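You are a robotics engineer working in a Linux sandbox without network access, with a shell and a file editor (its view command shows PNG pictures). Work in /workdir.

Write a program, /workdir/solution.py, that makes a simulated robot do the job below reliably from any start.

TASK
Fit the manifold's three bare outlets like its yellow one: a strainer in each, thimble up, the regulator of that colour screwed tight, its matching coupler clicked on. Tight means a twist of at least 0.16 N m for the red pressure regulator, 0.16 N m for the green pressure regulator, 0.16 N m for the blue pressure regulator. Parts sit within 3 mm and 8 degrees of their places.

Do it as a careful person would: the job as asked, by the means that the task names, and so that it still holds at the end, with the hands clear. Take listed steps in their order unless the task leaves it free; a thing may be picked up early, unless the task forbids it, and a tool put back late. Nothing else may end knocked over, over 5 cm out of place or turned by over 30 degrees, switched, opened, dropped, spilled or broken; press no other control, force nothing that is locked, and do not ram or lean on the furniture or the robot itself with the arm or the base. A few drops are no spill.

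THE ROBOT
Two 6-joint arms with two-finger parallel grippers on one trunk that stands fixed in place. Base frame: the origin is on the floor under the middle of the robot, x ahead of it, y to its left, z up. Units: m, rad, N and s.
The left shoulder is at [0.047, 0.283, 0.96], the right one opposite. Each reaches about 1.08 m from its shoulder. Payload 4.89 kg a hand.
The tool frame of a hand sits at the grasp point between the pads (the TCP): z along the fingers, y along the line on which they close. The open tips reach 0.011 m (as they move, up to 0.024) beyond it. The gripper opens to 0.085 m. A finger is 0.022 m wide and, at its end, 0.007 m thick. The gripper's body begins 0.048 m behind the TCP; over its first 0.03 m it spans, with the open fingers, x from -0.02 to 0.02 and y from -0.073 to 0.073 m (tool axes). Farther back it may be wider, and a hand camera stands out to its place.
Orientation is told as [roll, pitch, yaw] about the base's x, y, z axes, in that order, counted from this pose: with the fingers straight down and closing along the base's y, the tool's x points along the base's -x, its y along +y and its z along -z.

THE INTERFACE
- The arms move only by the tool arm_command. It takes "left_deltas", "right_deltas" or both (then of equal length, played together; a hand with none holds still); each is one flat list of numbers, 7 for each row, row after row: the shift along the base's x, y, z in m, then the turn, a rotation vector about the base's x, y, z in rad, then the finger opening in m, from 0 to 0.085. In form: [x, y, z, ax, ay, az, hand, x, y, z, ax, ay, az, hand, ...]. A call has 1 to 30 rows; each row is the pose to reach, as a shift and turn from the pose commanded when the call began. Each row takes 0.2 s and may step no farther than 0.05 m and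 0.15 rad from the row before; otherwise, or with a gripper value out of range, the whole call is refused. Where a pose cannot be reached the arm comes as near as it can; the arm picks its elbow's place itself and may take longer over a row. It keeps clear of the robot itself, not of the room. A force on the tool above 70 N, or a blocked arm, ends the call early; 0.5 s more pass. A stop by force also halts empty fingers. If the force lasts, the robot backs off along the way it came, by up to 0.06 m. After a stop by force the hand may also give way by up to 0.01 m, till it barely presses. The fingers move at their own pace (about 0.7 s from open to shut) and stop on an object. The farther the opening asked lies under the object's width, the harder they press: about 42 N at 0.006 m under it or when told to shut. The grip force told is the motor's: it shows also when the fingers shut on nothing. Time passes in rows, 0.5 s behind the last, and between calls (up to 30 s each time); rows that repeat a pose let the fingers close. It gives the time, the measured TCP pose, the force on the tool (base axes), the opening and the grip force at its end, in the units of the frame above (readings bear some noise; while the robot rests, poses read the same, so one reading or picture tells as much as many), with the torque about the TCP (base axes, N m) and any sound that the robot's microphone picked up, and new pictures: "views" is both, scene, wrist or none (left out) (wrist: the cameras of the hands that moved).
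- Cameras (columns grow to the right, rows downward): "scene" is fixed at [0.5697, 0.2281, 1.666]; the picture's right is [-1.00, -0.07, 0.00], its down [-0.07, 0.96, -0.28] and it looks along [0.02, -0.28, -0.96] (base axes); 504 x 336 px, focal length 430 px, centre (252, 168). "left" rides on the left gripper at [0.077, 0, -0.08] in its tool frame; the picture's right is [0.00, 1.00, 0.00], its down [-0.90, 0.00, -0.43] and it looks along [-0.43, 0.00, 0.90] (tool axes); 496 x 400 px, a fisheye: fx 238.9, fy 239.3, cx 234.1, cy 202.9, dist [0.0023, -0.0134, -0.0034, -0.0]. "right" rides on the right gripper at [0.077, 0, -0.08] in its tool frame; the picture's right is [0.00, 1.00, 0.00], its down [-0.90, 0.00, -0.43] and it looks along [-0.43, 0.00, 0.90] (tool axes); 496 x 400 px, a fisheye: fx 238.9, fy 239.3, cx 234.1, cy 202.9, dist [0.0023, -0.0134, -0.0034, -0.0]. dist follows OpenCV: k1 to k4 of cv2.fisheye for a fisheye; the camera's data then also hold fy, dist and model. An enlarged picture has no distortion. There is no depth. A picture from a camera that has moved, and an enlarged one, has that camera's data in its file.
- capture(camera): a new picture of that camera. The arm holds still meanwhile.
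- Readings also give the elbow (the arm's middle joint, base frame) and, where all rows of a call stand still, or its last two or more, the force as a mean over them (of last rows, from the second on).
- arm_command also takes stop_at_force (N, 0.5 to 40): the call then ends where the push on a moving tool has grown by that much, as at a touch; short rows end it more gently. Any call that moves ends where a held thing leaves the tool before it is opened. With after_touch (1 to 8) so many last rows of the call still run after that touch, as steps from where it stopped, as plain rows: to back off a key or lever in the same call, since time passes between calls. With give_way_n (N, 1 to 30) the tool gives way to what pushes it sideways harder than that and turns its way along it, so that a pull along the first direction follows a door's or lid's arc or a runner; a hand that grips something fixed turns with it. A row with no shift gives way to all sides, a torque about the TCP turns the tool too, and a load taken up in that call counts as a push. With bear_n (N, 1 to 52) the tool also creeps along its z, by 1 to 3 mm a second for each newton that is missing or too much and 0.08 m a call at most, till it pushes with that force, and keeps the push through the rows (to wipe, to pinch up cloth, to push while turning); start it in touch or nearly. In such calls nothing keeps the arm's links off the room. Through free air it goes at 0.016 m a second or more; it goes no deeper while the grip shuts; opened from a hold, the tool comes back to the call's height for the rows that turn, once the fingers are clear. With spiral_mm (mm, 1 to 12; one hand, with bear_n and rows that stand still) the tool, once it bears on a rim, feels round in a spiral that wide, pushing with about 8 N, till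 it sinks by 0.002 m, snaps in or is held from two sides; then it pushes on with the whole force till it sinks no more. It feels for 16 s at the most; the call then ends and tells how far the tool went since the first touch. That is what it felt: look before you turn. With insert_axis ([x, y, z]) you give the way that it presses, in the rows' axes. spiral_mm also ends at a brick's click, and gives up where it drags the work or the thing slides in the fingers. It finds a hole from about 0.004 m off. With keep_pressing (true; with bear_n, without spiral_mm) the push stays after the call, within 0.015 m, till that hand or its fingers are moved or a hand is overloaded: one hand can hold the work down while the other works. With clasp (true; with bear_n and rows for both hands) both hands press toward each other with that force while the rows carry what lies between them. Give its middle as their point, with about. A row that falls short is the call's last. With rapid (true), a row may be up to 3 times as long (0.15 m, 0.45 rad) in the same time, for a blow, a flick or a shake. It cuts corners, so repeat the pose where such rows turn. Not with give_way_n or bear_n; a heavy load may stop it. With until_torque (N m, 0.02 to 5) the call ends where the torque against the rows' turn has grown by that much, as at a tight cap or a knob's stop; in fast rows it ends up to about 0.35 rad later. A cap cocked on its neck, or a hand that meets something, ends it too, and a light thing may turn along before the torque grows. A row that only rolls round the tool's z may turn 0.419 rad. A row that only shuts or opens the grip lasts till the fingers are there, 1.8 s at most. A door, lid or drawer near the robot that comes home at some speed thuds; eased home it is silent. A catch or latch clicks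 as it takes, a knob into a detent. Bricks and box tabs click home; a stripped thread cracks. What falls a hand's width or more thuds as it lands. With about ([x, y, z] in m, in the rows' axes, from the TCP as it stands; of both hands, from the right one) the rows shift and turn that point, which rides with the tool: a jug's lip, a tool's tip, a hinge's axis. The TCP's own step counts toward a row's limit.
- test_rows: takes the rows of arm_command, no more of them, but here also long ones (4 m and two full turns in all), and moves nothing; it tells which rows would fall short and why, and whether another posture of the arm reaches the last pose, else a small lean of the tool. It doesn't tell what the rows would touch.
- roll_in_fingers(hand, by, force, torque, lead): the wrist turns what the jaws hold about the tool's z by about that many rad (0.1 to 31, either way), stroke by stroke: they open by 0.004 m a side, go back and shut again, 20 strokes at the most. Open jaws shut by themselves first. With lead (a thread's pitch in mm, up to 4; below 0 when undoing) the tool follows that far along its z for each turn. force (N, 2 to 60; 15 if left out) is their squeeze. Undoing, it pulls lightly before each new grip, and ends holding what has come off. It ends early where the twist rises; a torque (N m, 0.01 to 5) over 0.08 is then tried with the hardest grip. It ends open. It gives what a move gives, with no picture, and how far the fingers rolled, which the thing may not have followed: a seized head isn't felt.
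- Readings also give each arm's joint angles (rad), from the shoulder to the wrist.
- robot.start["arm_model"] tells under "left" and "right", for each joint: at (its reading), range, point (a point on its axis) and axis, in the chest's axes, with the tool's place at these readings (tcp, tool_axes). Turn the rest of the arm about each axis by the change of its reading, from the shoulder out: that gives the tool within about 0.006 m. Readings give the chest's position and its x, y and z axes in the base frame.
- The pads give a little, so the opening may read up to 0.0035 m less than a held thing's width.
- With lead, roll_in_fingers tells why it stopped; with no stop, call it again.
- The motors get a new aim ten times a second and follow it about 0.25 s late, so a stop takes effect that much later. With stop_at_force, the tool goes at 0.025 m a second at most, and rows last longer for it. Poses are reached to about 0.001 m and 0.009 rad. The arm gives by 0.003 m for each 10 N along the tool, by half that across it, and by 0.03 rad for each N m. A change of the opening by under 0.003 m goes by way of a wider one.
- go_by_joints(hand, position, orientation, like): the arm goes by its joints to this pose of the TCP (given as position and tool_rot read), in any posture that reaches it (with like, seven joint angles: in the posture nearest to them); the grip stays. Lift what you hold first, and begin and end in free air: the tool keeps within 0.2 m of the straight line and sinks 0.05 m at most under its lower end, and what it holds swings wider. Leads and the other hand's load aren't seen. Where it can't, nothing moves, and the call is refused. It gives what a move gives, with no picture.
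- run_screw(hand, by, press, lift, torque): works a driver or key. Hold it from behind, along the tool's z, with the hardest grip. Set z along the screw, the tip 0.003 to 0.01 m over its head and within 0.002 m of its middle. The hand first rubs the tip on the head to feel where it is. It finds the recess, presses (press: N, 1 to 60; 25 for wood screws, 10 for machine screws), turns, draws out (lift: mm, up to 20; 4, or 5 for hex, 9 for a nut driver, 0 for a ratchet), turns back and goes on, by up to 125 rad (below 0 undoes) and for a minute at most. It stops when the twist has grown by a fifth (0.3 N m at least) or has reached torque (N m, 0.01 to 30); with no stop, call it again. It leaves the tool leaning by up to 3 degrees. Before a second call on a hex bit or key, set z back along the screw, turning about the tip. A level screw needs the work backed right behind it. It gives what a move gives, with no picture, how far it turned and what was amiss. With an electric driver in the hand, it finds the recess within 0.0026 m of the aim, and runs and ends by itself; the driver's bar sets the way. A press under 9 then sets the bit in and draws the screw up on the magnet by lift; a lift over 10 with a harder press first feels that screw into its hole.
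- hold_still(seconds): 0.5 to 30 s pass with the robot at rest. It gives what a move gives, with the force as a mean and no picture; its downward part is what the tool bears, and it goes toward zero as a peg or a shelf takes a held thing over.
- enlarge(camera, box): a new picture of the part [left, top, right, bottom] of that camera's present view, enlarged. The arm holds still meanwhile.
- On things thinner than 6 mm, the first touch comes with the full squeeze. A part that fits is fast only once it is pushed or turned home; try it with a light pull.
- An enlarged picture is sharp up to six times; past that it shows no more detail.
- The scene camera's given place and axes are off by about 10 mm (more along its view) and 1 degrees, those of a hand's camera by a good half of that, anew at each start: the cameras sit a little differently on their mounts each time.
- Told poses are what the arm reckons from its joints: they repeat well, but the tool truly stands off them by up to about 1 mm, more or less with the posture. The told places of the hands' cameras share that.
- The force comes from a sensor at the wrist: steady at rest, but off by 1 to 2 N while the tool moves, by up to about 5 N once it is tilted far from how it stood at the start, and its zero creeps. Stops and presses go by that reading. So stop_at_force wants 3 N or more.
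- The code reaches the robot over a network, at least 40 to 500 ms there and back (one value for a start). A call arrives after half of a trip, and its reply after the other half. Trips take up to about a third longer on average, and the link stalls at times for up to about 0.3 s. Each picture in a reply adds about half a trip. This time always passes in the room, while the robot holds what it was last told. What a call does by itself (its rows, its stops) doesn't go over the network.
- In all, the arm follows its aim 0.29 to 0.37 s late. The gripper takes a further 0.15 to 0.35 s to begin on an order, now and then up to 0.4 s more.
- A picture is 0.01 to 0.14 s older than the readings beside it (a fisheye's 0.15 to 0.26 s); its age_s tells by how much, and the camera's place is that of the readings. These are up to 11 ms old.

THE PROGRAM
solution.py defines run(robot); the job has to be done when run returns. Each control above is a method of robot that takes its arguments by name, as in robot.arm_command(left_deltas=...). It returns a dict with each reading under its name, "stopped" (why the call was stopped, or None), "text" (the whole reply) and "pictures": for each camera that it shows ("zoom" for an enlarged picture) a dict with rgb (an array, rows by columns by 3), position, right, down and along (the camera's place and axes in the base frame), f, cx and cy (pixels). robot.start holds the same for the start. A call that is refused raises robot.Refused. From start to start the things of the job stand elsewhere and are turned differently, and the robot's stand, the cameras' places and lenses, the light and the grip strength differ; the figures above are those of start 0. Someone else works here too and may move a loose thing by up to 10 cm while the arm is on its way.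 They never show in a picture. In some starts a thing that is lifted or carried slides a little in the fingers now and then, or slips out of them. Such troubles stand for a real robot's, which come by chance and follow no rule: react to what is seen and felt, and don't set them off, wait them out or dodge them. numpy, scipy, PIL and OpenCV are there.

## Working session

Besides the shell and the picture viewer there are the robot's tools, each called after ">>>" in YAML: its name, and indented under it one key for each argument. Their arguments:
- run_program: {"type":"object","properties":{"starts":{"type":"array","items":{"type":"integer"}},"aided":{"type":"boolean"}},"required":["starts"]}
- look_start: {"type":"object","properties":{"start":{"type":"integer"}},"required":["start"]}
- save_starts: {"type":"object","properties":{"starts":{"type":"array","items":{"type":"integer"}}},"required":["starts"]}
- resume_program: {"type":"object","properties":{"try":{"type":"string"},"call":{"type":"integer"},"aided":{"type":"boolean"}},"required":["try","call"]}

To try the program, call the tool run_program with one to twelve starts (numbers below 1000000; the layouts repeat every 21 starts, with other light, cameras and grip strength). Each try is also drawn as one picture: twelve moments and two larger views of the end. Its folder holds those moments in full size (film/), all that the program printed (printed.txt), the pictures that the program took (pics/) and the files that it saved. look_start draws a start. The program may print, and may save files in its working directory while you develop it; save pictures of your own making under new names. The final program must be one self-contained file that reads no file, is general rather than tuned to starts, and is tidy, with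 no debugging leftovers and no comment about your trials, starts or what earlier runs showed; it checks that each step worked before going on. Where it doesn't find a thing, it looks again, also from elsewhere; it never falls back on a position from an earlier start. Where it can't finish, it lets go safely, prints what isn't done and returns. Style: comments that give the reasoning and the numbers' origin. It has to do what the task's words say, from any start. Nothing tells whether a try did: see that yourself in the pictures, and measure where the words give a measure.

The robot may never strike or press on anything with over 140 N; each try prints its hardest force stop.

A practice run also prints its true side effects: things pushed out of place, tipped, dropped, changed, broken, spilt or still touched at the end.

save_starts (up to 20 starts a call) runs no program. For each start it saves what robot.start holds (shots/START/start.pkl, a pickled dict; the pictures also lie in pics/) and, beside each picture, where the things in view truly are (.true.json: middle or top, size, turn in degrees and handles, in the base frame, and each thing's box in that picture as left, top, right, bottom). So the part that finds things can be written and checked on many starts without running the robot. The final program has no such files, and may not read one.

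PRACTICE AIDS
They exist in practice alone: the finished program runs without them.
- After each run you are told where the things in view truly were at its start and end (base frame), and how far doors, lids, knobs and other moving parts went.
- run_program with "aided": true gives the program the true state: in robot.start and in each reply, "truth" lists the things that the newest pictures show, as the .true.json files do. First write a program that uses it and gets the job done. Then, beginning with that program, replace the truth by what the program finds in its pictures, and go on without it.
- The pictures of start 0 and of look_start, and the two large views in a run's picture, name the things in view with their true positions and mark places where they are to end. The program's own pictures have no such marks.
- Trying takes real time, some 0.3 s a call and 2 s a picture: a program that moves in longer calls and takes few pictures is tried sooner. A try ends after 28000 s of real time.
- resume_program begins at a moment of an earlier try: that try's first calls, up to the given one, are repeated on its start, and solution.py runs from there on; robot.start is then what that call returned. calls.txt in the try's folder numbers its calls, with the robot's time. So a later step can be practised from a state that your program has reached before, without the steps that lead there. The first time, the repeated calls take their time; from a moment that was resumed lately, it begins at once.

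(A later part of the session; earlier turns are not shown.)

>>> run_program:
  starts: [62,69,73,74,75,76]

```text
start 62: the program ran to its end; ended at 985 s after 505 calls; force stops 0; side effects: none; picture: runs/032_start62/film.png
truly, at the start (base frame, m): thimble strainer middle [0.478, -0.093, 0.731], turned 110.0 degrees; thimble strainer middle [0.609, 0.248, 0.731], turned -126.0 degrees; thimble strainer middle [0.614, -0.046, 0.731], turned -169.0 degrees; red pressure regulator middle [0.428, -0.103, 0.752], turned -23.0 degrees; red hose coupler middle [0.533, 0.07, 0.744], turned -41.0 degrees; green pressure regulator middle [0.521, 0.279, 0.752], turned 147.0 degrees; green hose coupler middle [0.652, 0.141, 0.744], turned -98.0 degrees; blue pressure regulator middle [0.446, 0.018, 0.752], turned 164.0 degrees; blue hose coupler middle [0.545, -0.083, 0.744], turned -135.0 degrees; sealed battery No. 1 middle [0.73, 0.2, 0.77], turned -86.0 degrees; measuring jug middle [0.78, -0.13, 0.792], turned 70.0 degrees; tape measure middle [0.85, 0.2, 0.753], turned -60.0 degrees; sealed battery No. 2 middle [0.71, 0.02, 0.77], turned -93.0 degrees; red test probe middle [0.892, 0.408, 0.726], turned -90.0 degrees; red test lead middle [0.907, 0.359, 0.727]
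truly, at the end (base frame, m): red pressure regulator middle [0.575, 0.126, 0.809], turned 27.0 degrees; red hose coupler middle [0.575, 0.126, 0.846], turned -41.0 degrees; green pressure regulator middle [0.575, 0.054, 0.809], turned 172.0 degrees; green hose coupler middle [0.575, 0.054, 0.846], turned -70.0 degrees; blue pressure regulator middle [0.575, -0.018, 0.809], turned 164.0 degrees; blue hose coupler middle [0.575, -0.018, 0.846], turned -157.0 degrees
[124] DROP red strainer [ 0.549 -0.037  0.846]
[127] Setting the strainer on the blue outlet: the part slipped out of the fingers.
[148] The strainer for the blue outlet: no strainer stands on the outlet.
[165] DROP red strainer [ 0.6   -0.012  0.843]
[168] Setting the strainer on the green outlet: the part slipped out of the fingers.
[189] The strainer for the green outlet: no strainer stands on the outlet.
[221] relay red strainer [660.7 -11.8 730.7] ax[-0.77 -0.61 -0.18] s0.64
[285] relay red strainer [479.9 -97.3 730.6] ax[ 0.41 -0.9  -0.16] s0.71
[361] DROP green regulator [0.519 0.279 0.933]
[363] Setting the regulator on the green outlet: the part slipped out of the fingers.
[377] The regulator for the green outlet: no regulator stands on the outlet.
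[624] relay green regulator [689.8 267.8 738.3] ax[-1.    0.06 -0.05] s0.80
[916] DROP green coupler [0.574 0.054 0.931]
[918] Setting the coupler on the green outlet: the part slipped out of the fingers.
[930] The coupler for the green outlet: no coupler stands on the outlet.
[985] end, real seconds 841 cpu 91

start 69: the program ran to its end; ended at 949 s after 533 calls; force stops 0; side effects: none; picture: runs/032_start69/film.png
truly, at the start (base frame, m): thimble strainer middle [0.728, -0.31, 0.731], turned -152.0 degrees; thimble strainer middle [0.711, -0.146, 0.731], turned 73.0 degrees; thimble strainer middle [0.753, -0.175, 0.731], turned 84.0 degrees; red pressure regulator middle [0.659, -0.174, 0.752], turned 171.0 degrees; red hose coupler middle [0.747, 0.107, 0.744], turned -143.0 degrees; green pressure regulator middle [0.763, -0.113, 0.752], turned 131.0 degrees; green hose coupler middle [0.723, -0.36, 0.744], turned 98.0 degrees; blue pressure regulator middle [0.686, -0.24, 0.752], turned 135.0 degrees; blue hose coupler middle [0.638, -0.372, 0.744], turned -109.0 degrees
truly, at the end (base frame, m): thimble strainer middle [0.675, -0.05, 0.731], turned 166.0 degrees; red pressure regulator middle [0.825, -0.074, 0.809], turned -137.0 degrees; red hose coupler middle [0.825, -0.074, 0.846], turned -132.0 degrees; green pressure regulator middle [0.825, -0.146, 0.809], turned 128.0 degrees; green hose coupler middle [0.825, -0.146, 0.846], turned 31.0 degrees; blue pressure regulator middle [0.686, -0.24, 0.752], turned 135.0 degrees; blue hose coupler middle [0.638, -0.372, 0.744], turned -109.0 degrees
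[98] DROP red strainer [ 0.825 -0.074  0.85 ]
[100] Setting the strainer on the red outlet: the part slipped out of the fingers.
[118] The strainer for the red outlet: no strainer stands on the outlet.
[174] relay red strainer [ 729.  -240.1  731.7] ax[ 0.25  0.97 -0.07] s0.65
[190] The strainer for the blue outlet: the part slipped out of the fingers.
[197] relay red strainer [ 692.1 -208.2  732. ] ax[ 0.93  0.32 -0.16] s0.73
[221] The strainer for the blue outlet: the part slipped out of the fingers.
[225] relay red strainer [ 711.2 -195.7  732. ] ax[ 0.34 -0.93 -0.16] s0.75
[244] The strainer for the blue outlet: the part slipped out of the fingers.
[255] relay red strainer [734.7   7.9 732.1] ax[-0.23 -0.95 -0.2 ] s0.65
[299] DROP red strainer [ 0.804 -0.19   0.85 ]
[301] Setting the strainer on the blue outlet: the part slipped out of the fingers.
[321] The strainer for the blue outlet: no strainer stands on the outlet.
[325] relay red strainer [ 726.  -147.5  732. ] ax[ 0.2   0.97 -0.16] s0.69
[359] relay red strainer [675.9 -70.1 732. ] ax[-0.99  0.01 -0.16] s0.68
[535] DROP red regulator [ 0.754 -0.117  0.873]
[537] Setting the regulator on the red outlet: the part slipped out of the fingers.
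[549] The regulator for the red outlet: no regulator stands on the outlet.
[680] DROP green coupler [ 0.723 -0.36   0.892]
[683] Setting the coupler on the green outlet: the part slipped out of the fingers.
[695] The coupler for the green outlet: no coupler stands on the outlet.
[712] DROP red coupler [ 0.795 -0.002  0.92 ]
[714] Setting the coupler on the red outlet: the part slipped out of the fingers.
[726] The coupler for the red outlet: no coupler stands on the outlet.
[741] relay red coupler [830.5 211.5 739.5] ax[-0.61 -0.77 -0.2 ] s0.71
[823] relay green coupler [ 755.4 -363.1  735.7] ax[ 0.98  0.19 -0.01] s0.67
[839] The coupler for the green outlet: the part slipped out of the fingers.
[843] relay green coupler [ 757.9 -357.6  739.7] ax[ 0.96  0.2  -0.22] s0.67
[876] relay green coupler [ 675.8 -130.1  740. ] ax[-0.94  0.25 -0.25] s0.69
[949] Not done on the blue outlet: strainer, regulator, tightening, coupler, clicking.
[949] end, real seconds 846 cpu 83

start 73: the program ran to its end; ended at 1056 s after 477 calls; force stops 0; side effects: none; picture: runs/032_start73/film.png
truly, at the start (base frame, m): thimble strainer middle [0.783, 0.125, 0.731], turned 35.0 degrees; thimble strainer middle [0.855, -0.303, 0.731], turned -49.0 degrees; thimble strainer middle [0.819, -0.224, 0.731], turned -107.0 degrees; red pressure regulator middle [0.693, -0.21, 0.752], turned -20.0 degrees; red hose coupler middle [0.723, -0.094, 0.744], turned -43.0 degrees; green pressure regulator middle [0.81, 0.208, 0.752], turned -126.0 degrees; green hose coupler middle [0.619, -0.236, 0.744], turned 51.0 degrees; blue pressure regulator middle [0.824, -0.098, 0.752], turned 47.0 degrees; blue hose coupler middle [0.629, 0.01, 0.744], turned -34.0 degrees
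truly, at the end (base frame, m): thimble strainer middle [0.775, -0.074, 0.793], turned 6.0 degrees; thimble strainer middle [0.775, -0.218, 0.793], turned -49.0 degrees; thimble strainer middle [0.775, -0.146, 0.793], turned -107.0 degrees; red pressure regulator middle [0.775, -0.074, 0.809], turned -139.0 degrees; red hose coupler middle [0.775, -0.074, 0.846], turned -50.0 degrees; green pressure regulator middle [0.775, -0.146, 0.809], turned -126.0 degrees; green hose coupler middle [0.775, -0.146, 0.846], turned 43.0 degrees; blue pressure regulator middle [0.775, -0.218, 0.809], turned 55.0 degrees; blue hose coupler middle [0.775, -0.218, 0.846], turned -34.0 degrees
[225] DROP blue regulator [ 0.774 -0.218  0.877]
[227] Setting the regulator on the blue outlet: the part slipped out of the fingers.
[241] The regulator for the blue outlet: no regulator stands on the outlet.
[265] DROP red regulator [ 0.742 -0.128  0.873]
[268] Setting the regulator on the red outlet: the part slipped out of the fingers.
[283] The regulator for the red outlet: no regulator stands on the outlet.
[435] relay blue regulator [800.8 -59.8 739.6] ax[ 0.95  0.3  -0.05] s0.72
[481] relay red regulator [ 649.9 -207.3  738.9] ax[-0.43 -0.9  -0.03] s0.59
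[517] relay blue regulator [708.4  91.7 740. ] ax[-1.   -0.03 -0.07] s0.66
[686] relay red regulator [ 655.5 -144.9  739.7] ax[-1.   -0.02 -0.06] s0.64
[874] DROP green coupler [ 0.636 -0.219  0.894]
[876] Setting the coupler on the green outlet: the part slipped out of the fingers.
[891] The coupler for the green outlet: no coupler stands on the outlet.
[1055] end, real seconds 869 cpu 47

start 74: the program ran to its end; ended at 1088 s after 664 calls; force stops 0; side effects: none; picture: runs/032_start74/film.png
truly, at the start (base frame, m): thimble strainer middle [0.737, 0.013, 0.731], turned -156.0 degrees; thimble strainer middle [0.625, 0.209, 0.731], turned -12.0 degrees; thimble strainer middle [0.699, 0.135, 0.731], turned -95.0 degrees; red pressure regulator middle [0.627, 0.069, 0.752], turned -37.0 degrees; red hose coupler middle [0.633, -0.019, 0.744], turned -117.0 degrees; green pressure regulator middle [0.827, 0.164, 0.752], turned -42.0 degrees; green hose coupler middle [0.705, 0.196, 0.744], turned -157.0 degrees; blue pressure regulator middle [0.767, 0.296, 0.752], turned 106.0 degrees; blue hose coupler middle [0.84, 0.059, 0.744], turned -73.0 degrees
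truly, at the end (base frame, m): red pressure regulator middle [0.775, 0.076, 0.809], turned -81.0 degrees; red hose coupler middle [0.775, 0.076, 0.846], turned -105.0 degrees; green pressure regulator middle [0.775, 0.004, 0.809], turned 139.0 degrees; green hose coupler middle [0.775, 0.004, 0.846], turned -165.0 degrees; blue pressure regulator middle [0.796, -0.044, 0.807], turned 110.0 degrees; blue hose coupler middle [0.84, 0.059, 0.744], turned -73.0 degrees
[114] DROP red strainer [0.745 0.058 0.854]
[116] Setting the strainer on the green outlet: the part slipped out of the fingers.
[134] The strainer for the green outlet: no strainer stands on the outlet.
[139] The strainer for the green outlet: something new stands by the part.
[155] DROP red strainer [ 0.75  -0.013  0.843]
[158] Setting the strainer on the blue outlet: the part slipped out of the fingers.
[176] The strainer for the blue outlet: no strainer stands on the outlet.
[178] relay red strainer [705.   78.3 731.3] ax[-0.13  0.98 -0.15] s0.60
[229] relay red strainer [626.1 161.4 731.5] ax[-0.97  0.02 -0.22] s0.63
[418] DROP blue regulator [ 0.774 -0.067  0.876]
[421] Setting the regulator on the blue outlet: the part slipped out of the fingers.
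[430] The regulator for the blue outlet: no regulator stands on the outlet.
[456] DROP green regulator [0.799 0.068 0.929]
[459] Setting the regulator on the green outlet: the part slipped out of the fingers.
[469] The regulator for the green outlet: no regulator stands on the outlet.
[475] relay green regulator [810.6 187.7 739.4] ax[ 0.99  0.11 -0.07] s0.77
[513] relay green regulator [664.8 122.2 739. ] ax[-0.97 -0.25 -0.05] s0.71
[985] DROP red coupler [0.719 0.039 0.897]
[987] Setting the coupler on the red outlet: the part slipped out of the fingers.
[998] The coupler for the red outlet: no coupler stands on the outlet.
[1088] Not done on the blue outlet: regulator, tightening, coupler, clicking.
[1088] end, real seconds 1051 cpu 180

start 75: the program ran to its end; ended at 770 s after 399 calls; force stops 0; side effects: none; picture: runs/032_start75/film.png
truly, at the start (base frame, m): thimble strainer middle [0.628, 0.321, 0.731], turned 12.0 degrees; thimble strainer middle [0.472, 0.464, 0.731], turned 23.0 degrees; thimble strainer middle [0.51, 0.427, 0.731], turned 124.0 degrees; red pressure regulator middle [0.52, 0.517, 0.752], turned 128.0 degrees; red hose coupler middle [0.598, 0.385, 0.744], turned -100.0 degrees; green pressure regulator middle [0.355, 0.704, 0.752], turned 51.0 degrees; green hose coupler middle [0.777, 0.362, 0.744], turned -19.0 degrees; blue pressure regulator middle [0.719, 0.533, 0.752], turned 110.0 degrees; blue hose coupler middle [0.734, 0.41, 0.744], turned 53.0 degrees; sealed battery No. 1 middle [0.658, 0.728, 0.77], turned -41.0 degrees; sealed battery No. 2 middle [0.771, 0.587, 0.77], turned -48.0 degrees
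truly, at the end (base frame, m): red pressure regulator middle [0.6, 0.566, 0.809], turned 91.0 degrees; red hose coupler middle [0.6, 0.566, 0.846], turned -86.0 degrees; green pressure regulator middle [0.651, 0.515, 0.809], turned 51.0 degrees; green hose coupler middle [0.651, 0.516, 0.846], turned -57.0 degrees; blue pressure regulator middle [0.702, 0.465, 0.809], turned 80.0 degrees; blue hose coupler middle [0.702, 0.465, 0.846], turned -6.0 degrees; top tool cabinet drawer middle [0.645, -0.645, 0.852], slid to 0.0 (shut 0.0, open 0.375)
truly, parts that move: top tool cabinet drawer slides from 0 (shut) to 375 (open) mm: 0 at the start, 0 to 0 on the way, 0 at the end
[536] DROP red coupler [0.6   0.531 0.899]
[539] Setting the coupler on the red outlet: the part slipped out of the fingers.
[552] The coupler for the red outlet: no coupler stands on the outlet.
[571] DROP green coupler [0.777 0.362 0.891]
[574] Setting the coupler on the green outlet: the part slipped out of the fingers.
[587] The coupler for the green outlet: no coupler stands on the outlet.
[596] The coupler for the blue outlet: something new stands by the part.
[686] relay red coupler [612.8 365.  735.8] ax[ 0.8  -0.58 -0.16] s0.63
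[770] end, real seconds 611 cpu 40

start 76: the program ran to its end; ended at 1190 s after 598 calls; force stops 0; side effects: none; picture: runs/032_start76/film.png
truly, at the start (base frame, m): thimble strainer middle [0.637, 0.171, 0.731], turned -114.0 degrees; thimble strainer middle [0.563, -0.013, 0.731], turned 81.0 degrees; thimble strainer middle [0.582, -0.056, 0.731], turned -166.0 degrees; red pressure regulator middle [0.564, -0.186, 0.752], turned -156.0 degrees; red hose coupler middle [0.74, 0.144, 0.744], turned 126.0 degrees; green pressure regulator middle [0.534, 0.057, 0.752], turned -135.0 degrees; green hose coupler middle [0.736, 0.012, 0.744], turned -110.0 degrees; blue pressure regulator middle [0.634, 0.006, 0.752], turned -128.0 degrees; blue hose coupler middle [0.499, -0.191, 0.744], turned -143.0 degrees; sealed battery No. 1 middle [0.83, 0.1, 0.77], turned -86.0 degrees; sealed battery No. 2 middle [0.81, -0.08, 0.77], turned -93.0 degrees
truly, at the end (base frame, m): red pressure regulator middle [0.675, 0.026, 0.809], turned 157.0 degrees; red hose coupler middle [0.675, 0.026, 0.846], turned 89.0 degrees; green pressure regulator middle [0.675, -0.046, 0.809], turned -165.0 degrees; green hose coupler middle [0.675, -0.046, 0.846], turned 45.0 degrees; blue pressure regulator middle [0.675, -0.118, 0.809], turned -128.0 degrees; blue hose coupler middle [0.675, -0.118, 0.846], turned -143.0 degrees
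[161] DROP red strainer [0.675 0.025 0.923]
[163] Setting the strainer on the red outlet: the part slipped out of the fingers.
[187] The strainer for the red outlet: no strainer stands on the outlet.
[212] relay red strainer [694.8 269.9 732. ] ax[-0.43 -0.87 -0.23] s0.66
[300] DROP green regulator [ 0.618 -0.005  0.872]
[302] Setting the regulator on the green outlet: the part slipped out of the fingers.
[315] The regulator for the green outlet: no regulator stands on the outlet.
[337] DROP red regulator [ 0.638 -0.045  0.874]
[340] Setting the regulator on the red outlet: the part slipped out of the fingers.
[353] The regulator for the red outlet: no regulator stands on the outlet.
[879] DROP red coupler [0.722 0.115 0.922]
[882] Setting the coupler on the red outlet: the part slipped out of the fingers.
[895] The coupler for the red outlet: no coupler stands on the outlet.
[915] DROP green coupler [ 0.716 -0.008  0.895]
[918] Setting the coupler on the green outlet: the part slipped out of the fingers.
[931] The coupler for the green outlet: no coupler stands on the outlet.
[941] relay green coupler [747.2  33.1 735.6] ax[ 0.95  0.31 -0.02] s0.68
[988] relay red coupler [739.1 133.8 739.6] ax[ 0.42 -0.88 -0.23] s0.68
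[1030] relay green coupler [587.3 128.8 735.3] ax[-0.98 -0.22  0.01] s0.72
[1105] relay red coupler [562.7 -11.7 739.9] ax[-0.97  0.02 -0.26] s0.71
[1189] end, real seconds 989 cpu 77
```

```bash
cd /workdir; cat dev/lg.sh; awk '/^\[ *(1[6-9][0-9]|2[0-9][0-9]|3[0-9][0-9])\./' runs/032_start69/log.txt | cut -c1-230 | grep -v "match " | head -150
```

```text
#!/bin/bash
# brief log
sed -e 's/: the force on the tool changed by as much as was asked; the commanded pose now lies on the row.s line, as far along as the tool got//; s/: the torque grew by the amount asked; the commanded pose is now the measured one//; s/np.float64(\(-\?[0-9]*\.[0-9][0-9]\)[0-9]*)/\1/g; s/ (left hand)//; s/ (right hand)//; s/stop_at_force/saf/; s/ \[\]//g' runs/$1/log.txt
[ 161.7 #102]     {'stop_at_force': 6} -> None [] [0.7542, -0.175, 0.7534] F [-0.06, -0.23, 0.49] T [0.01, -0.06, 0.0] w 0.024 []
[ 163.5 #103]    held [ 0.579   0.     31.7884] [ 0.002 -0.    -1.   ] w 0.0131 33.6
[ 163.5 #103] == insert ['right', 'red', np.float64(0.5272842431960946)]
[ 166.7 #104] == check_load ['right']
[ 166.7 #105]    held [ 0.5718 -0.     33.2234] [ 0.002  0.    -1.   ] w 0.0128
[ 166.7 #106]    close pic 106 red outlet [825.6 -74.3 788.4] ax s0.82 c0.92 d[ 0.2 -0.3 -0.2]
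[ 168.7 #107]    settled [ 0.0033  0.1444 -0.2652 -0.2886  4.4635 -1.7158]
[ 170.4 #108]     {'stop_at_force': 6} -> stopped in row 5 (right hand): the force on the tool changed by as much as was asked; the commanded pose now lies on the row's line, as far along as the tool got [] [0.826, -0.0737, 0.8163
[ 170.4 #108]    let go at red strainer [825.6 -74.  783.1] ax s0.82 F [0.1 0.1 2.3]
[ 172.2 #109] == review ['strainer', 'red']
[ 174.5 #111]    close pic 111 red strainer [825.1 -74.8 783.5] ax[0.02 0.01 1.  ] s0.74 c0.90 d[-0.3 -0.9  0. ]
[ 174.5 #111] PRINT relay red strainer [ 729.  -240.1  731.7] ax[ 0.25  0.97 -0.07] s0.65
[ 174.5 #111] == relay ['red strainer [ 729.  -240.1  731.7] ax[ 0.25  0.97 -0.07] s0.65']
[ 174.5 #111] == pick ['red strainer [ 729.  -240.1  731.7] ax[ 0.25  0.97 -0.07] s0.65', 'right cost 2.5 h20 tilt 0.10 aside 0 yaws -1.82 -1.82']
[ 180.1 #113] look right gr(764,-113); rc(748,106); rr(661,-174); br(687,-241); gc(724,-360); bc(639,-372); rs(729,-240)
[ 180.1 #114]    close pic 114 red strainer [ 729.9 -238.3  731.7] ax[ 0.25  0.97 -0.07] s0.59 c0.92 d[ 0.9  1.7 -0. ]
[ 186.9 #116]     {'stop_at_force': 6} -> None [] [0.7355, -0.2165, 0.7503] F [0.34, -0.97, 0.75] T [0.16, 0.08, -0.01] w 0.0237 []
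[ 188.8 #117]    held [-20.5944   0.      21.7125] [ 0.9996 -0.     -0.0297] w 0.0125 34.0
[ 188.8 #117] == put_down ['right']
[ 188.8 #117]    free spot tilt -1.10 (array([ 0.6753, -0.0505,  0.7216]), np.float64(1.5744817943926923))
[ 190.3 #118]     {} -> stopped in row 3 (right hand): the held thing left the tool; the commanded pose is now the measured one [] [0.7357, -0.2171, 0.7817] F [1.0, -1.0, 0.4] T [0.15, 0.14, -0.02] w 0.0 []
[ 190.3 #118] GO FAILED from Pose(position=array([ 0.7356, -0.2164,  0.7512]), yaw=np.float64(-1.826403315612069), tilt=np.float64(0.10100159689049844)) goals (Pose(position=array([ 0.7356, -0.2164,  0.843 ]), yaw=np.float64(-1.82
[ 190.3 #118] TROUBLE in put_down the part slipped out of the fingers
[ 190.3 #118] TROUBLE in relay the part slipped out of the fingers
[ 190.3 #118] TROUBLE in relay the part slipped out of the fingers
[ 190.3 #118] PRINT The strainer for the blue outlet: the part slipped out of the fingers.
[ 190.3 #118] == recover []
[ 192.3 #119] == search [(<<run_path>.Shape object at 0x7f4ca5f9c590>, 'red')]
[ 197.0 #123]    exam pic 123 red strainer [ 692.1 -208.2  732. ] ax[ 0.93  0.32 -0.16] s0.73 c0.96 d[-0.3 -0.5 -0.2] | red strainer [ 692.1 -208.2  732. ] ax[ 0.93  0.32 -0.16] s0.71 c0.93 d[-0.6  0.4 -0.2] | red strainer [ 697.6
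[ 197.0 #124]    exam pic 124 red strainer [ 643.2 -161.2  731.7] ax[ 0.99 -0.12 -0.06] s0.22 c0.45 d[ 0.6  2.2 -0.5] | red strainer [ 644.  -163.3  731.8] ax[ 0.97 -0.24 -0.1 ] s0.18 c0.46 d[ 0.6 -0.8 -0.4] | red strainer [ 644.3
[ 197.0 #124] look right gr(764,-113); rc(748,106); rr(661,-174); br(687,-241); gc(724,-360); bc(639,-372); rs(692,-208)
[ 197.0 #125] look right gr(764,-113); rc(748,106); rr(661,-174); br(687,-241); gc(724,-360); bc(639,-372); rs(692,-208)
[ 197.0 #125] PRINT relay red strainer [ 692.1 -208.2  732. ] ax[ 0.93  0.32 -0.16] s0.73
[ 197.0 #125] == relay ['red strainer [ 692.1 -208.2  732. ] ax[ 0.93  0.32 -0.16] s0.73']
[ 197.0 #125] == pick ['red strainer [ 692.1 -208.2  732. ] ax[ 0.93  0.32 -0.16] s0.73', 'right cost 10.5 h11 tilt 0.00 aside 0 yaws -1.50 -1.50']
[ 205.7 #128]    exam pic 128 red strainer [ 637.9 -171.3  731.7] ax[ 0.72 -0.69 -0.07] s0.19 c0.45 d[ 0.6  0.4 -0.5] | red strainer [ 634.3 -176.4  732.5] ax[ 0.94  0.17 -0.3 ] s0.18 c0.44 d[-0.4  2.1  0.3] | red strainer [ 636.3
[ 205.7 #128] look right gr(764,-113); rc(748,106); rr(661,-174); br(687,-241); gc(724,-360); bc(639,-372); rs(692,-208)
[ 205.7 #129]    close pic 129 red strainer [ 692.4 -207.4  732. ] ax[ 0.93  0.32 -0.16] s0.67 c0.95 d[0.4 0.8 0. ]
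[ 214.6 #131]     {'stop_at_force': 6} -> None [] [0.7028, -0.204, 0.7499] F [-0.5, -0.28, 1.14] T [0.04, -0.08, -0.01] w 0.0365 []
[ 216.4 #132]    held [  0.2133 -11.      19.756 ] [0. 1. 0.] w 0.0227 33.5
[ 216.4 #132] == put_down ['right']
[ 216.4 #132]    free spot tilt 0.00 (array([ 0.6754, -0.0705,  0.7216]), np.float64(1.5744817943926923))
[ 221.6 #133]     {} -> stopped in row 22 (right hand): the held thing left the tool; the commanded pose is now the measured one ['heard: thud'] [0.6765, -0.1134, 0.8355] F [-0.1, -0.9, 0.8] T [0.13, -0.01, -0.04] w 0.0 []
[ 221.6 #133] GO FAILED from Pose(position=array([ 0.7028, -0.204 ,  0.75  ]), yaw=np.float64(-1.505), tilt=np.float64(0.005)) goals (Pose(position=array([ 0.7028, -0.204 ,  0.8354]), yaw=np.float64(-1.505), tilt=np.float64(0.005)
[ 221.6 #133] TROUBLE in put_down the part slipped out of the fingers
[ 221.6 #133] TROUBLE in relay the part slipped out of the fingers
[ 221.6 #133] TROUBLE in relay the part slipped out of the fingers
[ 221.6 #133] PRINT The strainer for the blue outlet: the part slipped out of the fingers.
[ 221.6 #133] == recover []
[ 223.4 #134] == search [(<<run_path>.Shape object at 0x7f4ca5f9c590>, 'red')]
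[ 225.6 #138]    exam pic 138 red strainer [ 711.2 -195.7  732. ] ax[ 0.34 -0.93 -0.16] s0.75 c0.93 d[ 0.5  0.2 -0.1] | red strainer [ 711.2 -195.7  732. ] ax[ 0.33 -0.93 -0.16] s0.74 c0.95 d[-0.3 -0.1 -0.2] | red strainer [ 712.8
[ 225.6 #138] look right gr(764,-113); rc(748,106); rr(661,-174); br(687,-241); gc(724,-360); bc(639,-372); rs(711,-196)
[ 225.6 #139] look right gr(764,-113); rc(748,106); rr(661,-174); br(687,-241); gc(724,-360); bc(639,-372); rs(711,-196)
[ 225.6 #139] PRINT relay red strainer [ 711.2 -195.7  732. ] ax[ 0.34 -0.93 -0.16] s0.75
[ 225.6 #139] == relay ['red strainer [ 711.2 -195.7  732. ] ax[ 0.34 -0.93 -0.16] s0.75']
[ 225.6 #139] == pick ['red strainer [ 711.2 -195.7  732. ] ax[ 0.34 -0.93 -0.16] s0.75', 'right cost 7.8 h11 tilt -0.10 aside 0 yaws 0.35 0.35']
[ 230.6 #142]    exam pic 142 red strainer [ 641.7 -160.3  732.3] ax[ 0.79 -0.56 -0.24] s0.26 c0.49 d[-0.4  0.   0.1] | red strainer [ 641.4 -163.8  731.9] ax[ 0.99  0.07 -0.13] s0.21 c0.44 d[ 0.2 -2.  -0.3] | red strainer [ 647.5
[ 230.6 #142] look right gr(764,-113); rc(748,106); rr(661,-174); br(687,-241); gc(724,-360); bc(639,-372); rs(711,-196)
[ 230.6 #143]    close pic 143 red strainer [ 710.9 -195.9  732. ] ax[ 0.34 -0.93 -0.16] s0.69 c0.96 d[-0.3 -0.2  0. ]
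[ 239.5 #145]     {'stop_at_force': 6} -> None [] [0.7164, -0.2057, 0.75] F [0.59, -0.31, 0.28] T [0.0, 0.06, -0.02] w 0.0323 []
[ 241.3 #146]    held [-0.2564 11.     19.8893] [-0. -1.  0.] w 0.0232 34.0
[ 241.3 #146] == put_down ['right']
[ 241.3 #146]    free spot tilt -0.10 (array([ 0.6754, -0.0705,  0.7216]), np.float64(-1.5671108591971008))
[ 244.9 #147]     {} -> stopped in row 14 (right hand): the held thing left the tool; the commanded pose is now the measured one [] [0.6872, -0.1305, 0.8287] F [0.9, -0.5, 0.1] T [0.04, 0.1, 0.0] w 0.0 []
[ 244.9 #147] GO FAILED from Pose(position=array([ 0.7165, -0.2057,  0.75  ]), yaw=np.float64(0.3487844193750789), tilt=np.float64(-0.1080004261595284)) goals (Pose(position=array([ 0.7165, -0.2057,  0.8296]), yaw=np.float64(0.348
[ 244.9 #147] TROUBLE in put_down the part slipped out of the fingers
[ 244.9 #147] TROUBLE in relay the part slipped out of the fingers
[ 244.9 #147] TROUBLE in relay the part slipped out of the fingers
[ 244.9 #147] PRINT The strainer for the blue outlet: the part slipped out of the fingers.
[ 244.9 #147] == recover []
[ 246.8 #148] == search [(<<run_path>.Shape object at 0x7f4ca5f9c590>, 'red')]
[ 249.6 #151] look right gr(764,-113); rc(748,106); rr(661,-174); br(687,-241); gc(724,-360); bc(639,-372)
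[ 249.6 #152] look right gr(764,-113); rc(748,106); rr(661,-174); br(687,-241); gc(724,-360); bc(639,-372)
[ 252.1 #155] look right gr(764,-113); rc(748,106); rr(661,-174); br(687,-241); gc(724,-360); bc(639,-372)
[ 252.1 #156] look right gr(764,-113); rc(748,106); rr(661,-174); br(687,-241); gc(724,-360); bc(639,-372)
[ 255.3 #160]    exam pic 160 red strainer [734.7   7.9 732.1] ax[-0.23 -0.95 -0.2 ] s0.65 c0.93 d[-0.2 -0.6 -0. ] | red strainer [734.4   8.8 732.3] ax[-0.08 -0.96 -0.26] s0.37 c0.85 d[1.  0.2 0.2] | red strainer [735.5   8.5 732
[ 255.3 #160] look right gr(764,-113); rc(748,106); rr(661,-174); br(687,-241); gc(724,-360); bc(639,-372); rs(735,8)
[ 255.3 #161] look right gr(764,-113); rc(748,106); rr(661,-174); br(687,-241); gc(724,-360); bc(639,-372); rs(735,8)
[ 255.3 #161] PRINT relay red strainer [734.7   7.9 732.1] ax[-0.23 -0.95 -0.2 ] s0.65
[ 255.3 #161] == relay ['red strainer [734.7   7.9 732.1] ax[-0.23 -0.95 -0.2 ] s0.65']
[ 255.3 #161] == pick ['red strainer [734.7   7.9 732.1] ax[-0.23 -0.95 -0.2 ] s0.65', 'right cost 1.3 h20 tilt 0.10 aside 0 yaws 1.33 1.33']
[ 261.9 #163] look right gr(764,-113); rc(748,106); rr(661,-174); br(687,-241); gc(724,-360); bc(639,-372); rs(735,8)
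[ 261.9 #164]    close pic 164 red strainer [734.8   7.2 732.1] ax[-0.23 -0.95 -0.2 ] s0.67 c0.92 d[ 0.  -0.7 -0. ]
[ 268.8 #166]     {'stop_at_force': 6} -> None [] [0.7292, -0.0142, 0.7473] F [-0.53, 0.13, 0.71] T [0.04, -0.1, 0.0] w 0.0232 []
[ 270.9 #167]    held [-20.5002   0.      17.2229] [ 0.9946 -0.      0.104 ] w 0.0128 33.5
[ 270.9 #167] == put_down ['right']
[ 270.9 #167]    free spot tilt -1.10 (array([ 0.6752, -0.0305,  0.7216]), np.float64(1.5744817943926923))
[ 278.4 #169]     {'stop_at_force': 4} -> stopped in row 9 (right hand): the force on the tool changed by as much as was asked; the commanded pose now lies on the row's line, as far along as the tool got [] [0.675, -0.0241, 0.7556
[ 278.4 #169]    let go at red strainer [675.1 -30.  729.5] ax[ 0.   -0.55  0.84] s0.65 F [ 3.4 -5.8  1.2]
[ 285.4 #174]    exam pic 174 red strainer [675.1 -27.2 721.6] ax s0.79 c0.91 d[-0.3 -0.  -0. ] | red coupler [679.9 -26.5 721.6] ax s0.17 c0.60 d[-0.9  0.6  0. ] | red regulator [679.7 -28.8 721.6] ax s0.08 c0.45 d[ 0.9 -0.2 -0. 
[ 285.4 #174] look right gr(764,-113); rc(748,106); rr(661,-174); br(687,-241); gc(724,-360); bc(639,-372); rs(675,-27)
[ 285.4 #175] look right gr(764,-113); rc(748,106); rr(661,-174); br(687,-241); gc(724,-360); bc(639,-372); rs(675,-27)
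[ 285.4 #175] === FIT red strainer [675.1 -27.2 721.6] ax s0.79 -> blue right cost 0.0 h8 tilt 0.00 aside 0 yaws 0.00 0.00
[ 285.4 #175] == pick ['red strainer [675.1 -27.2 721.6] ax s0.79', 'right cost 0.0 h8 tilt 0.00 aside 0 yaws 0.00 0.00']
[ 288.9 #177] look right gr(764,-113); rc(748,106); rr(661,-174); br(687,-241); gc(724,-360); bc(639,-372); rs(675,-27)
[ 288.9 #178]    close pic 178 red strainer [674.6 -27.2 721.6] ax s0.88 c0.92 d[-0.5 -0.1 -0. ]
[ 295.1 #180]     {'stop_at_force': 6} -> None [] [0.6751, -0.027, 0.7529] F [-0.12, -0.43, 0.35] T [0.04, -0.04, 0.01] w 0.024 []
[ 296.9 #181]    held [ 0.4025  0.     31.2883] [ 0.002 -0.    -1.   ] w 0.0131 33.5
[ 296.9 #181] == insert ['right', 'blue', np.float64(0.0036854675977957005)]
[ 299.7 #182]     {} -> None ['heard: thud'] [0.8042, -0.1899, 0.8501] F [0.1, -0.5, 0.8] T [0.05, 0.03, -0.02] w 0.02 []
[ 299.7 #182] PRINT DROP red strainer [ 0.804 -0.19   0.85 ]
[ 301.9 #183] GO FAILED from Pose(position=array([ 0.6751, -0.027 ,  0.7529]), yaw=np.float64(-0.0019999999999999463), tilt=np.float64(-0.001999999999999999)) goals (Pose(position=array([ 0.6751, -0.027 ,  0.8465]), yaw=np.float64
[ 301.9 #183] TROUBLE in insert the part slipped out of the fingers
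[ 301.9 #183] PRINT Setting the strainer on the blue outlet: the part slipped out of the fingers.
[ 301.9 #183] == recover []
[ 303.8 #184] == review ['strainer', 'blue']
[ 305.6 #186]    close pic 186 red strainer [ 825.9 -218.   783.5] ax s0.00 c0.00 d[0. 0. 0.]
[ 308.7 #188]    close pic 188 red strainer [ 825.9 -218.   783.5] ax s0.00 c0.00 d[0. 0. 0.]
[ 313.2 #190]    close pic 190 red strainer [ 825.9 -218.   783.5] ax s0.00 c0.00 d[0. 0. 0.]
[ 313.2 #190] == clear_outlet ['blue']
[ 318.7 #192]     {'stop_at_force': 6} -> None [] [0.8255, -0.2174, 0.8142] F [0.26, -0.51, 1.04] T [0.05, -0.01, 0.01] w 0.0499 []
[ 321.1 #193] TROUBLE in review no strainer stands on the outlet
[ 321.1 #193] TROUBLE in fit no strainer stands on the outlet
[ 321.1 #193] PRINT The strainer for the blue outlet: no strainer stands on the outlet.
[ 321.1 #193] == recover []
[ 322.9 #194] == search [(<<run_path>.Shape object at 0x7f4ca5f9c590>, 'red')]
[ 325.2 #198]    exam pic 198 red strainer [ 726.  -147.5  732. ] ax[ 0.2   0.97 -0.16] s0.69 c0.96 d[ 0.4 -0.4 -0.2] | red strainer [ 726.  -147.5  732. ] ax[ 0.19  0.97 -0.16] s0.66 c0.92 d[-0.5 -0.2 -0.2] | red strainer [ 727.3
[ 325.2 #198] look right gr(764,-113); rc(748,106); rr(661,-174); br(687,-241); gc(724,-360); bc(639,-372); rs(726,-148)
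[ 325.2 #199] look right gr(764,-113); rc(748,106); rr(661,-174); br(687,-241); gc(724,-360); bc(639,-372); rs(726,-148)
[ 325.2 #199] PRINT relay red strainer [ 726.  -147.5  732. ] ax[ 0.2   0.97 -0.16] s0.69
[ 325.2 #199] == relay ['red strainer [ 726.  -147.5  732. ] ax[ 0.2   0.97 -0.16] s0.69']
[ 325.2 #199] == pick ['red strainer [ 726.  -147.5  732. ] ax[ 0.2   0.97 -0.16] s0.69', 'right cost 8.1 h11 tilt 0.00 aside 0 yaws 0.59 0.59']
[ 331.1 #202]    exam pic 202 red strainer [ 640.3 -177.8  731.8] ax[ 0.85  0.51 -0.12] s0.25 c0.46 d[-0.5  0.4 -0.3] | red strainer [ 640.1 -172.7  731.9] ax[ 0.95 -0.28 -0.14] s0.23 c0.44 d[ 0.   0.2 -0.2] | red strainer [ 642.6
[ 331.1 #202] look right gr(764,-113); rc(748,106); rr(661,-174); br(687,-241); gc(724,-360); bc(639,-372); rs(726,-148)
[ 331.1 #203]    close pic 203 red strainer [ 725.4 -147.6  732. ] ax[ 0.2   0.97 -0.16] s0.70 c0.97 d[-0.6 -0.1 -0. ]
[ 340.1 #205]     {'stop_at_force': 6} -> None [] [0.7279, -0.137, 0.7509] F [-0.28, -0.51, 0.78] T [0.12, -0.11, 0.0] w 0.0397 []
[ 342.1 #206]    held [11.1198  0.     19.6049] [-0.9748  0.      0.2233] w 0.0192 33.8
[ 342.1 #206] == put_down ['right']
[ 342.1 #206]    free spot tilt 0.00 (array([ 0.6754, -0.0705,  0.7216]), np.float64(2.883478733388439))
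[ 350.6 #208]     {'stop_at_force': 4} -> stopped in row 9 (right hand): the force on the tool changed by as much as was asked; the commanded pose now lies on the row's line, as far along as the tool got [] [0.6645, -0.0682, 0.752
[ 350.6 #208]    let go at red strainer [675.3 -71.1 732.4] ax[-0.94  0.25 -0.23] s0.69 F [-0.1 -0.6  1. ]
[ 359.6 #214]    exam pic 214 red strainer [675.9 -70.1 732. ] ax[-0.99  0.01 -0.16] s0.68 c0.95 d[-0.8 -0.3 -0.2] | red strainer [677.2 -69.5 732.6] ax[-0.91 -0.21 -0.34] s0.44 c0.82 d[-0.1 -0.5  0.5] | red strainer [678.  -69.3 
[ 359.6 #214] look right gr(764,-113); rc(748,106); rr(661,-174); br(687,-241); gc(724,-360); bc(639,-372); rs(676,-70)
[ 359.6 #215] look right gr(764,-113); rc(748,106); rr(661,-174); br(687,-241); gc(724,-360); bc(639,-372); rs(676,-70)
[ 359.6 #215] PRINT relay red strainer [675.9 -70.1 732. ] ax[-0.99  0.01 -0.16] s0.68
[ 359.6 #215] == relay ['red strainer [675.9 -70.1 732. ] ax[-0.99  0.01 -0.16] s0.68']
[ 359.6 #215] == pick ['red strainer [675.9 -70.1 732. ] ax[-0.99  0.01 -0.16] s0.68', 'right cost 0.0 h20 tilt 0.10 aside 0 yaws -0.01 -0.01']
[ 364.2 #217] look right gr(764,-113); rc(748,106); rr(661,-174); br(687,-241); gc(724,-360); bc(639,-372); rs(676,-70)
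[ 364.2 #218]    close pic 218 red strainer [674.9 -70.1 732. ] ax[-0.99  0.01 -0.16] s0.74 c0.93 d[-1.   0.1 -0. ]
[ 370.9 #220]     {'stop_at_force': 6} -> None [] [0.6525, -0.0699, 0.7485] F [-0.03, -0.34, 1.06] T [0.08, 0.0, 0.01] w 0.0237 []
[ 372.7 #221]    held [-20.6429   0.      18.6781] [ 0.9983 -0.      0.0578] w 0.0128 33.4
[ 372.7 #221] == put_down ['right']
[ 372.7 #221]    free spot tilt -1.10 (array([ 0.6753, -0.0505,  0.7216]), np.float64(1.5744817943926923))
[ 381.3 #223]     {'stop_at_force': 4} -> stopped in row 10 (right hand): the force on the tool changed by as much as was asked; the commanded pose now lies on the row's line, as far along as the tool got [] [0.6751, -0.0432, 0.75
[ 381.3 #223]    let go at red strainer [675.2 -50.5 726.3] ax[ 0.   -0.5   0.86] s0.68 F [ 3.5 -4.7  1.2]
[ 388.0 #228]    exam pic 228 red strainer [676.4 -49.6 721.6] ax s0.79 c0.91 d[-1.   0.2  0. ] | red coupler [680.9 -49.  721.6] ax s0.16 c0.60 d[-1.1  0.   0. ] | red regulator [680.2 -50.6 721.6] ax s0.08 c0.44 d[0.2 0.7 0. ]
[ 388.0 #228] look right gr(764,-113); rc(748,106); rr(661,-174); br(687,-241); gc(724,-360); bc(639,-372); rs(676,-50)
[ 388.0 #229] look right gr(764,-113); rc(748,106); rr(661,-174); br(687,-241); gc(724,-360); bc(639,-372); rs(676,-50)
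[ 388.0 #229] === FIT green regulator [ 763.7 -112.7  721.6] ax s0.79 -> green right cost 0.0 h18 tilt 0.00 aside 0 yaws 0.00 0.00
[ 388.0 #229] == review ['strainer', 'green']
```

View /workdir/runs/032_start74/film.png

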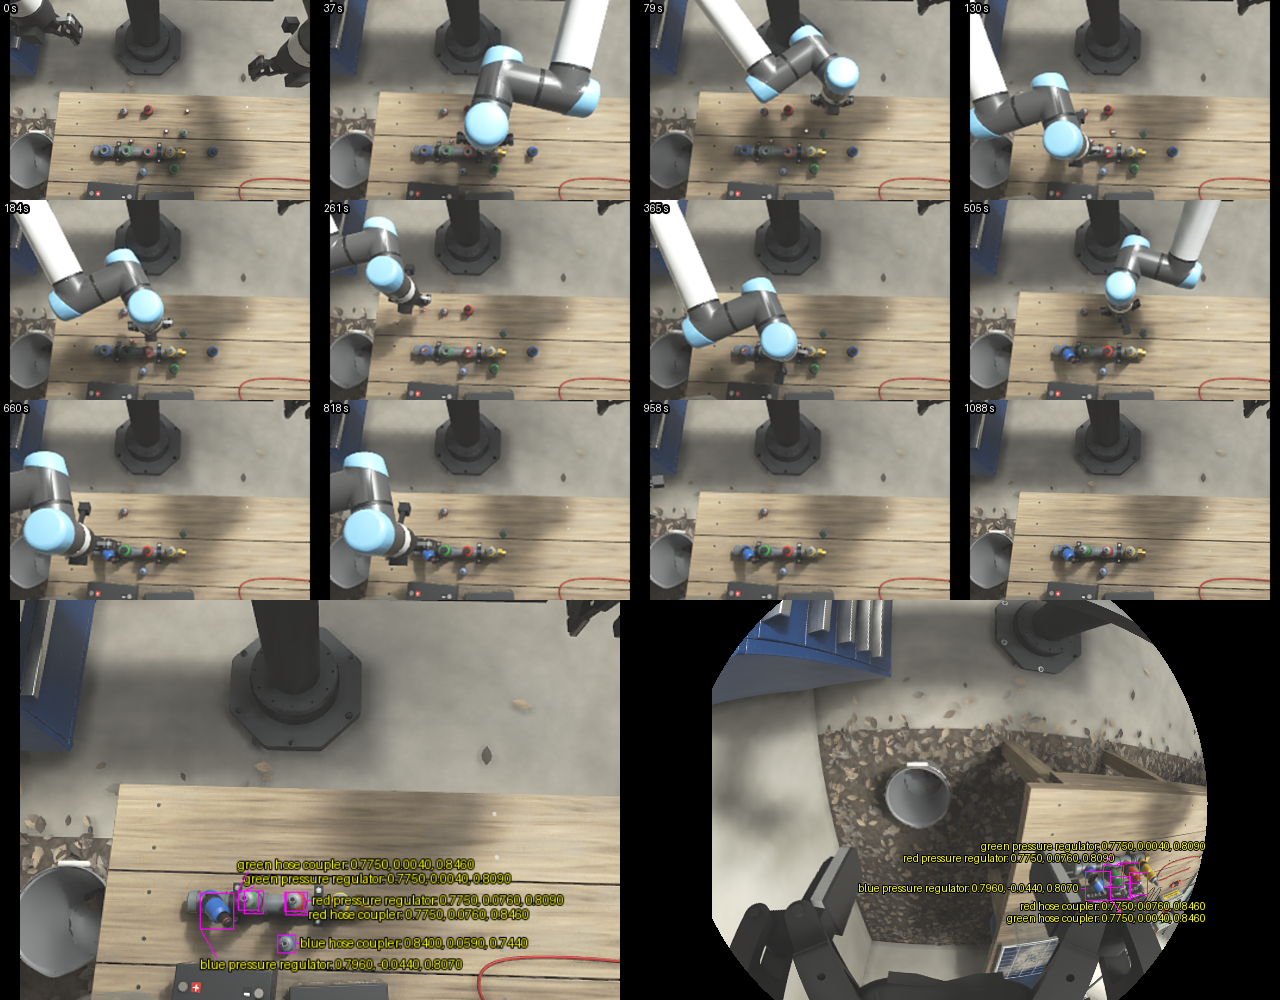

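```bash
cd /workdir; dev/lg.sh 032_start74 | awk '/^\[ *(41[5-9]|4[2-5][0-9])\./' | cut -c1-260 | head -50
```

```text
[ 418.8 #253]     {} -> None ['heard: thud'] [0.7743, -0.0674, 0.8762] F [-0.3, 0.2, -0.1] T [-0.01, -0.03, 0.0] w 0.0384
[ 418.8 #253] PRINT DROP blue regulator [ 0.774 -0.067  0.876]
[ 421.1 #254] GO FAILED from Pose(position=array([0.7666, 0.2969, 0.7627]), yaw=-0.00, tilt=np.float64(5.158522272377187e-19)) goals (Pose(position=array([0.7666, 0.2969, 0.9329]), yaw=-0.00, tilt=np.float64(5.158522272377187e-19)), Pose(position=array([ 0.774
[ 421.1 #254] TROUBLE in insert the part slipped out of the fingers
[ 421.1 #254] PRINT Setting the regulator on the blue outlet: the part slipped out of the fingers.
[ 421.1 #254] == recover
[ 422.7 #255] == review ['regulator', 'blue']
[ 424.1 #257]    close pic 257 blue regulator [772.  -67.3 782.8] ax[0.06 0.05 1.  ] s0.08 c0.32 d[-2.7 -0.3  0.1]
[ 426.5 #259]    close pic 259 blue regulator [773.2 -68.7 782.8] ax[-0.01  0.06  1.  ] s0.10 c0.35 d[-1.5 -1.7  0. ]
[ 430.9 #261]    close pic 261 blue regulator [775.4 -61.7 782.8] ax[-0.04 -0.01  1.  ] s0.12 c0.59 d[0.6 5.3 0. ]
[ 430.9 #261] TROUBLE in review no regulator stands on the outlet
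[ 430.9 #261] TROUBLE in fit no regulator stands on the outlet
[ 430.9 #261] PRINT The regulator for the blue outlet: no regulator stands on the outlet.
[ 430.9 #261] == recover
[ 432.9 #262] == search [(<<run_path>.Shape object at 0x7f81c7af9090>, 'green')]
[ 436.2 #265] look left gc(704,197); rc(633,-17); bc(840,60)
[ 436.2 #267]    exam pic 267 blue regulator [846.3 -54.3 743.4] ax[-0.8  -0.56 -0.21] s0.20 c0.90 d[-1.2  2.6  4.3] | blue regulator [803.3 -77.1 734.5] ax[0.66 0.51 0.55] s0.20 c0.90 d[ 0.3  6.3 -1.8] | blue regulator [814.8 -47.  733. ] ax[ 0.2  -0.78  0.6 
[ 436.2 #268]    exam pic 268 green regulator [827.7 164.7 720.9] ax s0.72 c0.93 d[-1.2 -0.9  0. ] | green coupler [842.5 172.5 720.9] ax s0.17 c0.83 d[-1.6 -2.5  0. ]
[ 436.2 #269]    exam pic 269 red strainer [869.3 -55.4 731.6] ax[-0.75 -0.61 -0.23] s0.25 c0.73 d[ 0.3 -0.4  0.1] | red strainer [869.  -56.4 731.5] ax[-0.86 -0.47 -0.21] s0.21 c0.73 d[ 0.1 -0.7  0. ] | red strainer [877.  -57.  720.9] ax s0.19 c0.66 d[ 0.2 -
[ 436.2 #269] look left gc(704,197); rc(633,-17); bc(840,60); gr(828,165)
[ 436.2 #269] === FIT green regulator [827.7 164.7 720.9] ax s0.72 -> green left cost 1.4 h18 tilt -0.10 aside 0 yaws -0.40 -0.40
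[ 436.2 #269] == review ['strainer', 'green']
[ 442.6 #271]    close pic 271 red strainer [774.1   4.9 782.8] ax[ 0.02 -0.01  1.  ] s0.68 c0.89 d[-1.1 -0.1  0. ]
[ 442.6 #271] == pick ['green regulator [827.7 164.7 720.9] ax s0.72', 'left cost 1.4 h18 tilt -0.10 aside 0 yaws -0.40 -0.40']
[ 445.6 #273] look left gc(704,197); rc(633,-17); bc(840,60); gr(828,165)
[ 445.6 #274]    close pic 274 green regulator [827.8 165.7 720.9] ax s0.82 c0.95 d[0.1 1.  0. ]
[ 451.8 #276]     {'saf': 6} -> None [0.83, 0.165, 0.7642] F [-0.08, 1.11, -0.48] T [-0.18, -0.02, 0.03] w 0.042
[ 453.6 #277]    held [-2.2971  0.     43.4591] [ 0.1058 -0.     -0.9944] w 0.0316 29.9
[ 453.6 #277] == insert ['left', 'green', -0.39]
[ 456.8 #278]     {} -> None ['heard: thud'] [0.7989, 0.0681, 0.9288] F [0.2, 1.7, 0.2] T [-0.24, 0.04, 0.04] w 0.0384
[ 456.8 #278] PRINT DROP green regulator [0.799 0.068 0.929]
[ 459.1 #279] GO FAILED from Pose(position=array([0.83  , 0.165 , 0.7644]), yaw=-0.39, tilt=-0.10) goals (Pose(position=array([0.83  , 0.165 , 0.9289]), yaw=-0.39, tilt=-0.10), Pose(position=array([0.7773, 0.0041, 0.9289]), yaw=-0.39, tilt=-0.10), Pose(positio
[ 459.1 #279] TROUBLE in insert the part slipped out of the fingers
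[ 459.1 #279] PRINT Setting the regulator on the green outlet: the part slipped out of the fingers.
[ 459.1 #279] == recover
```

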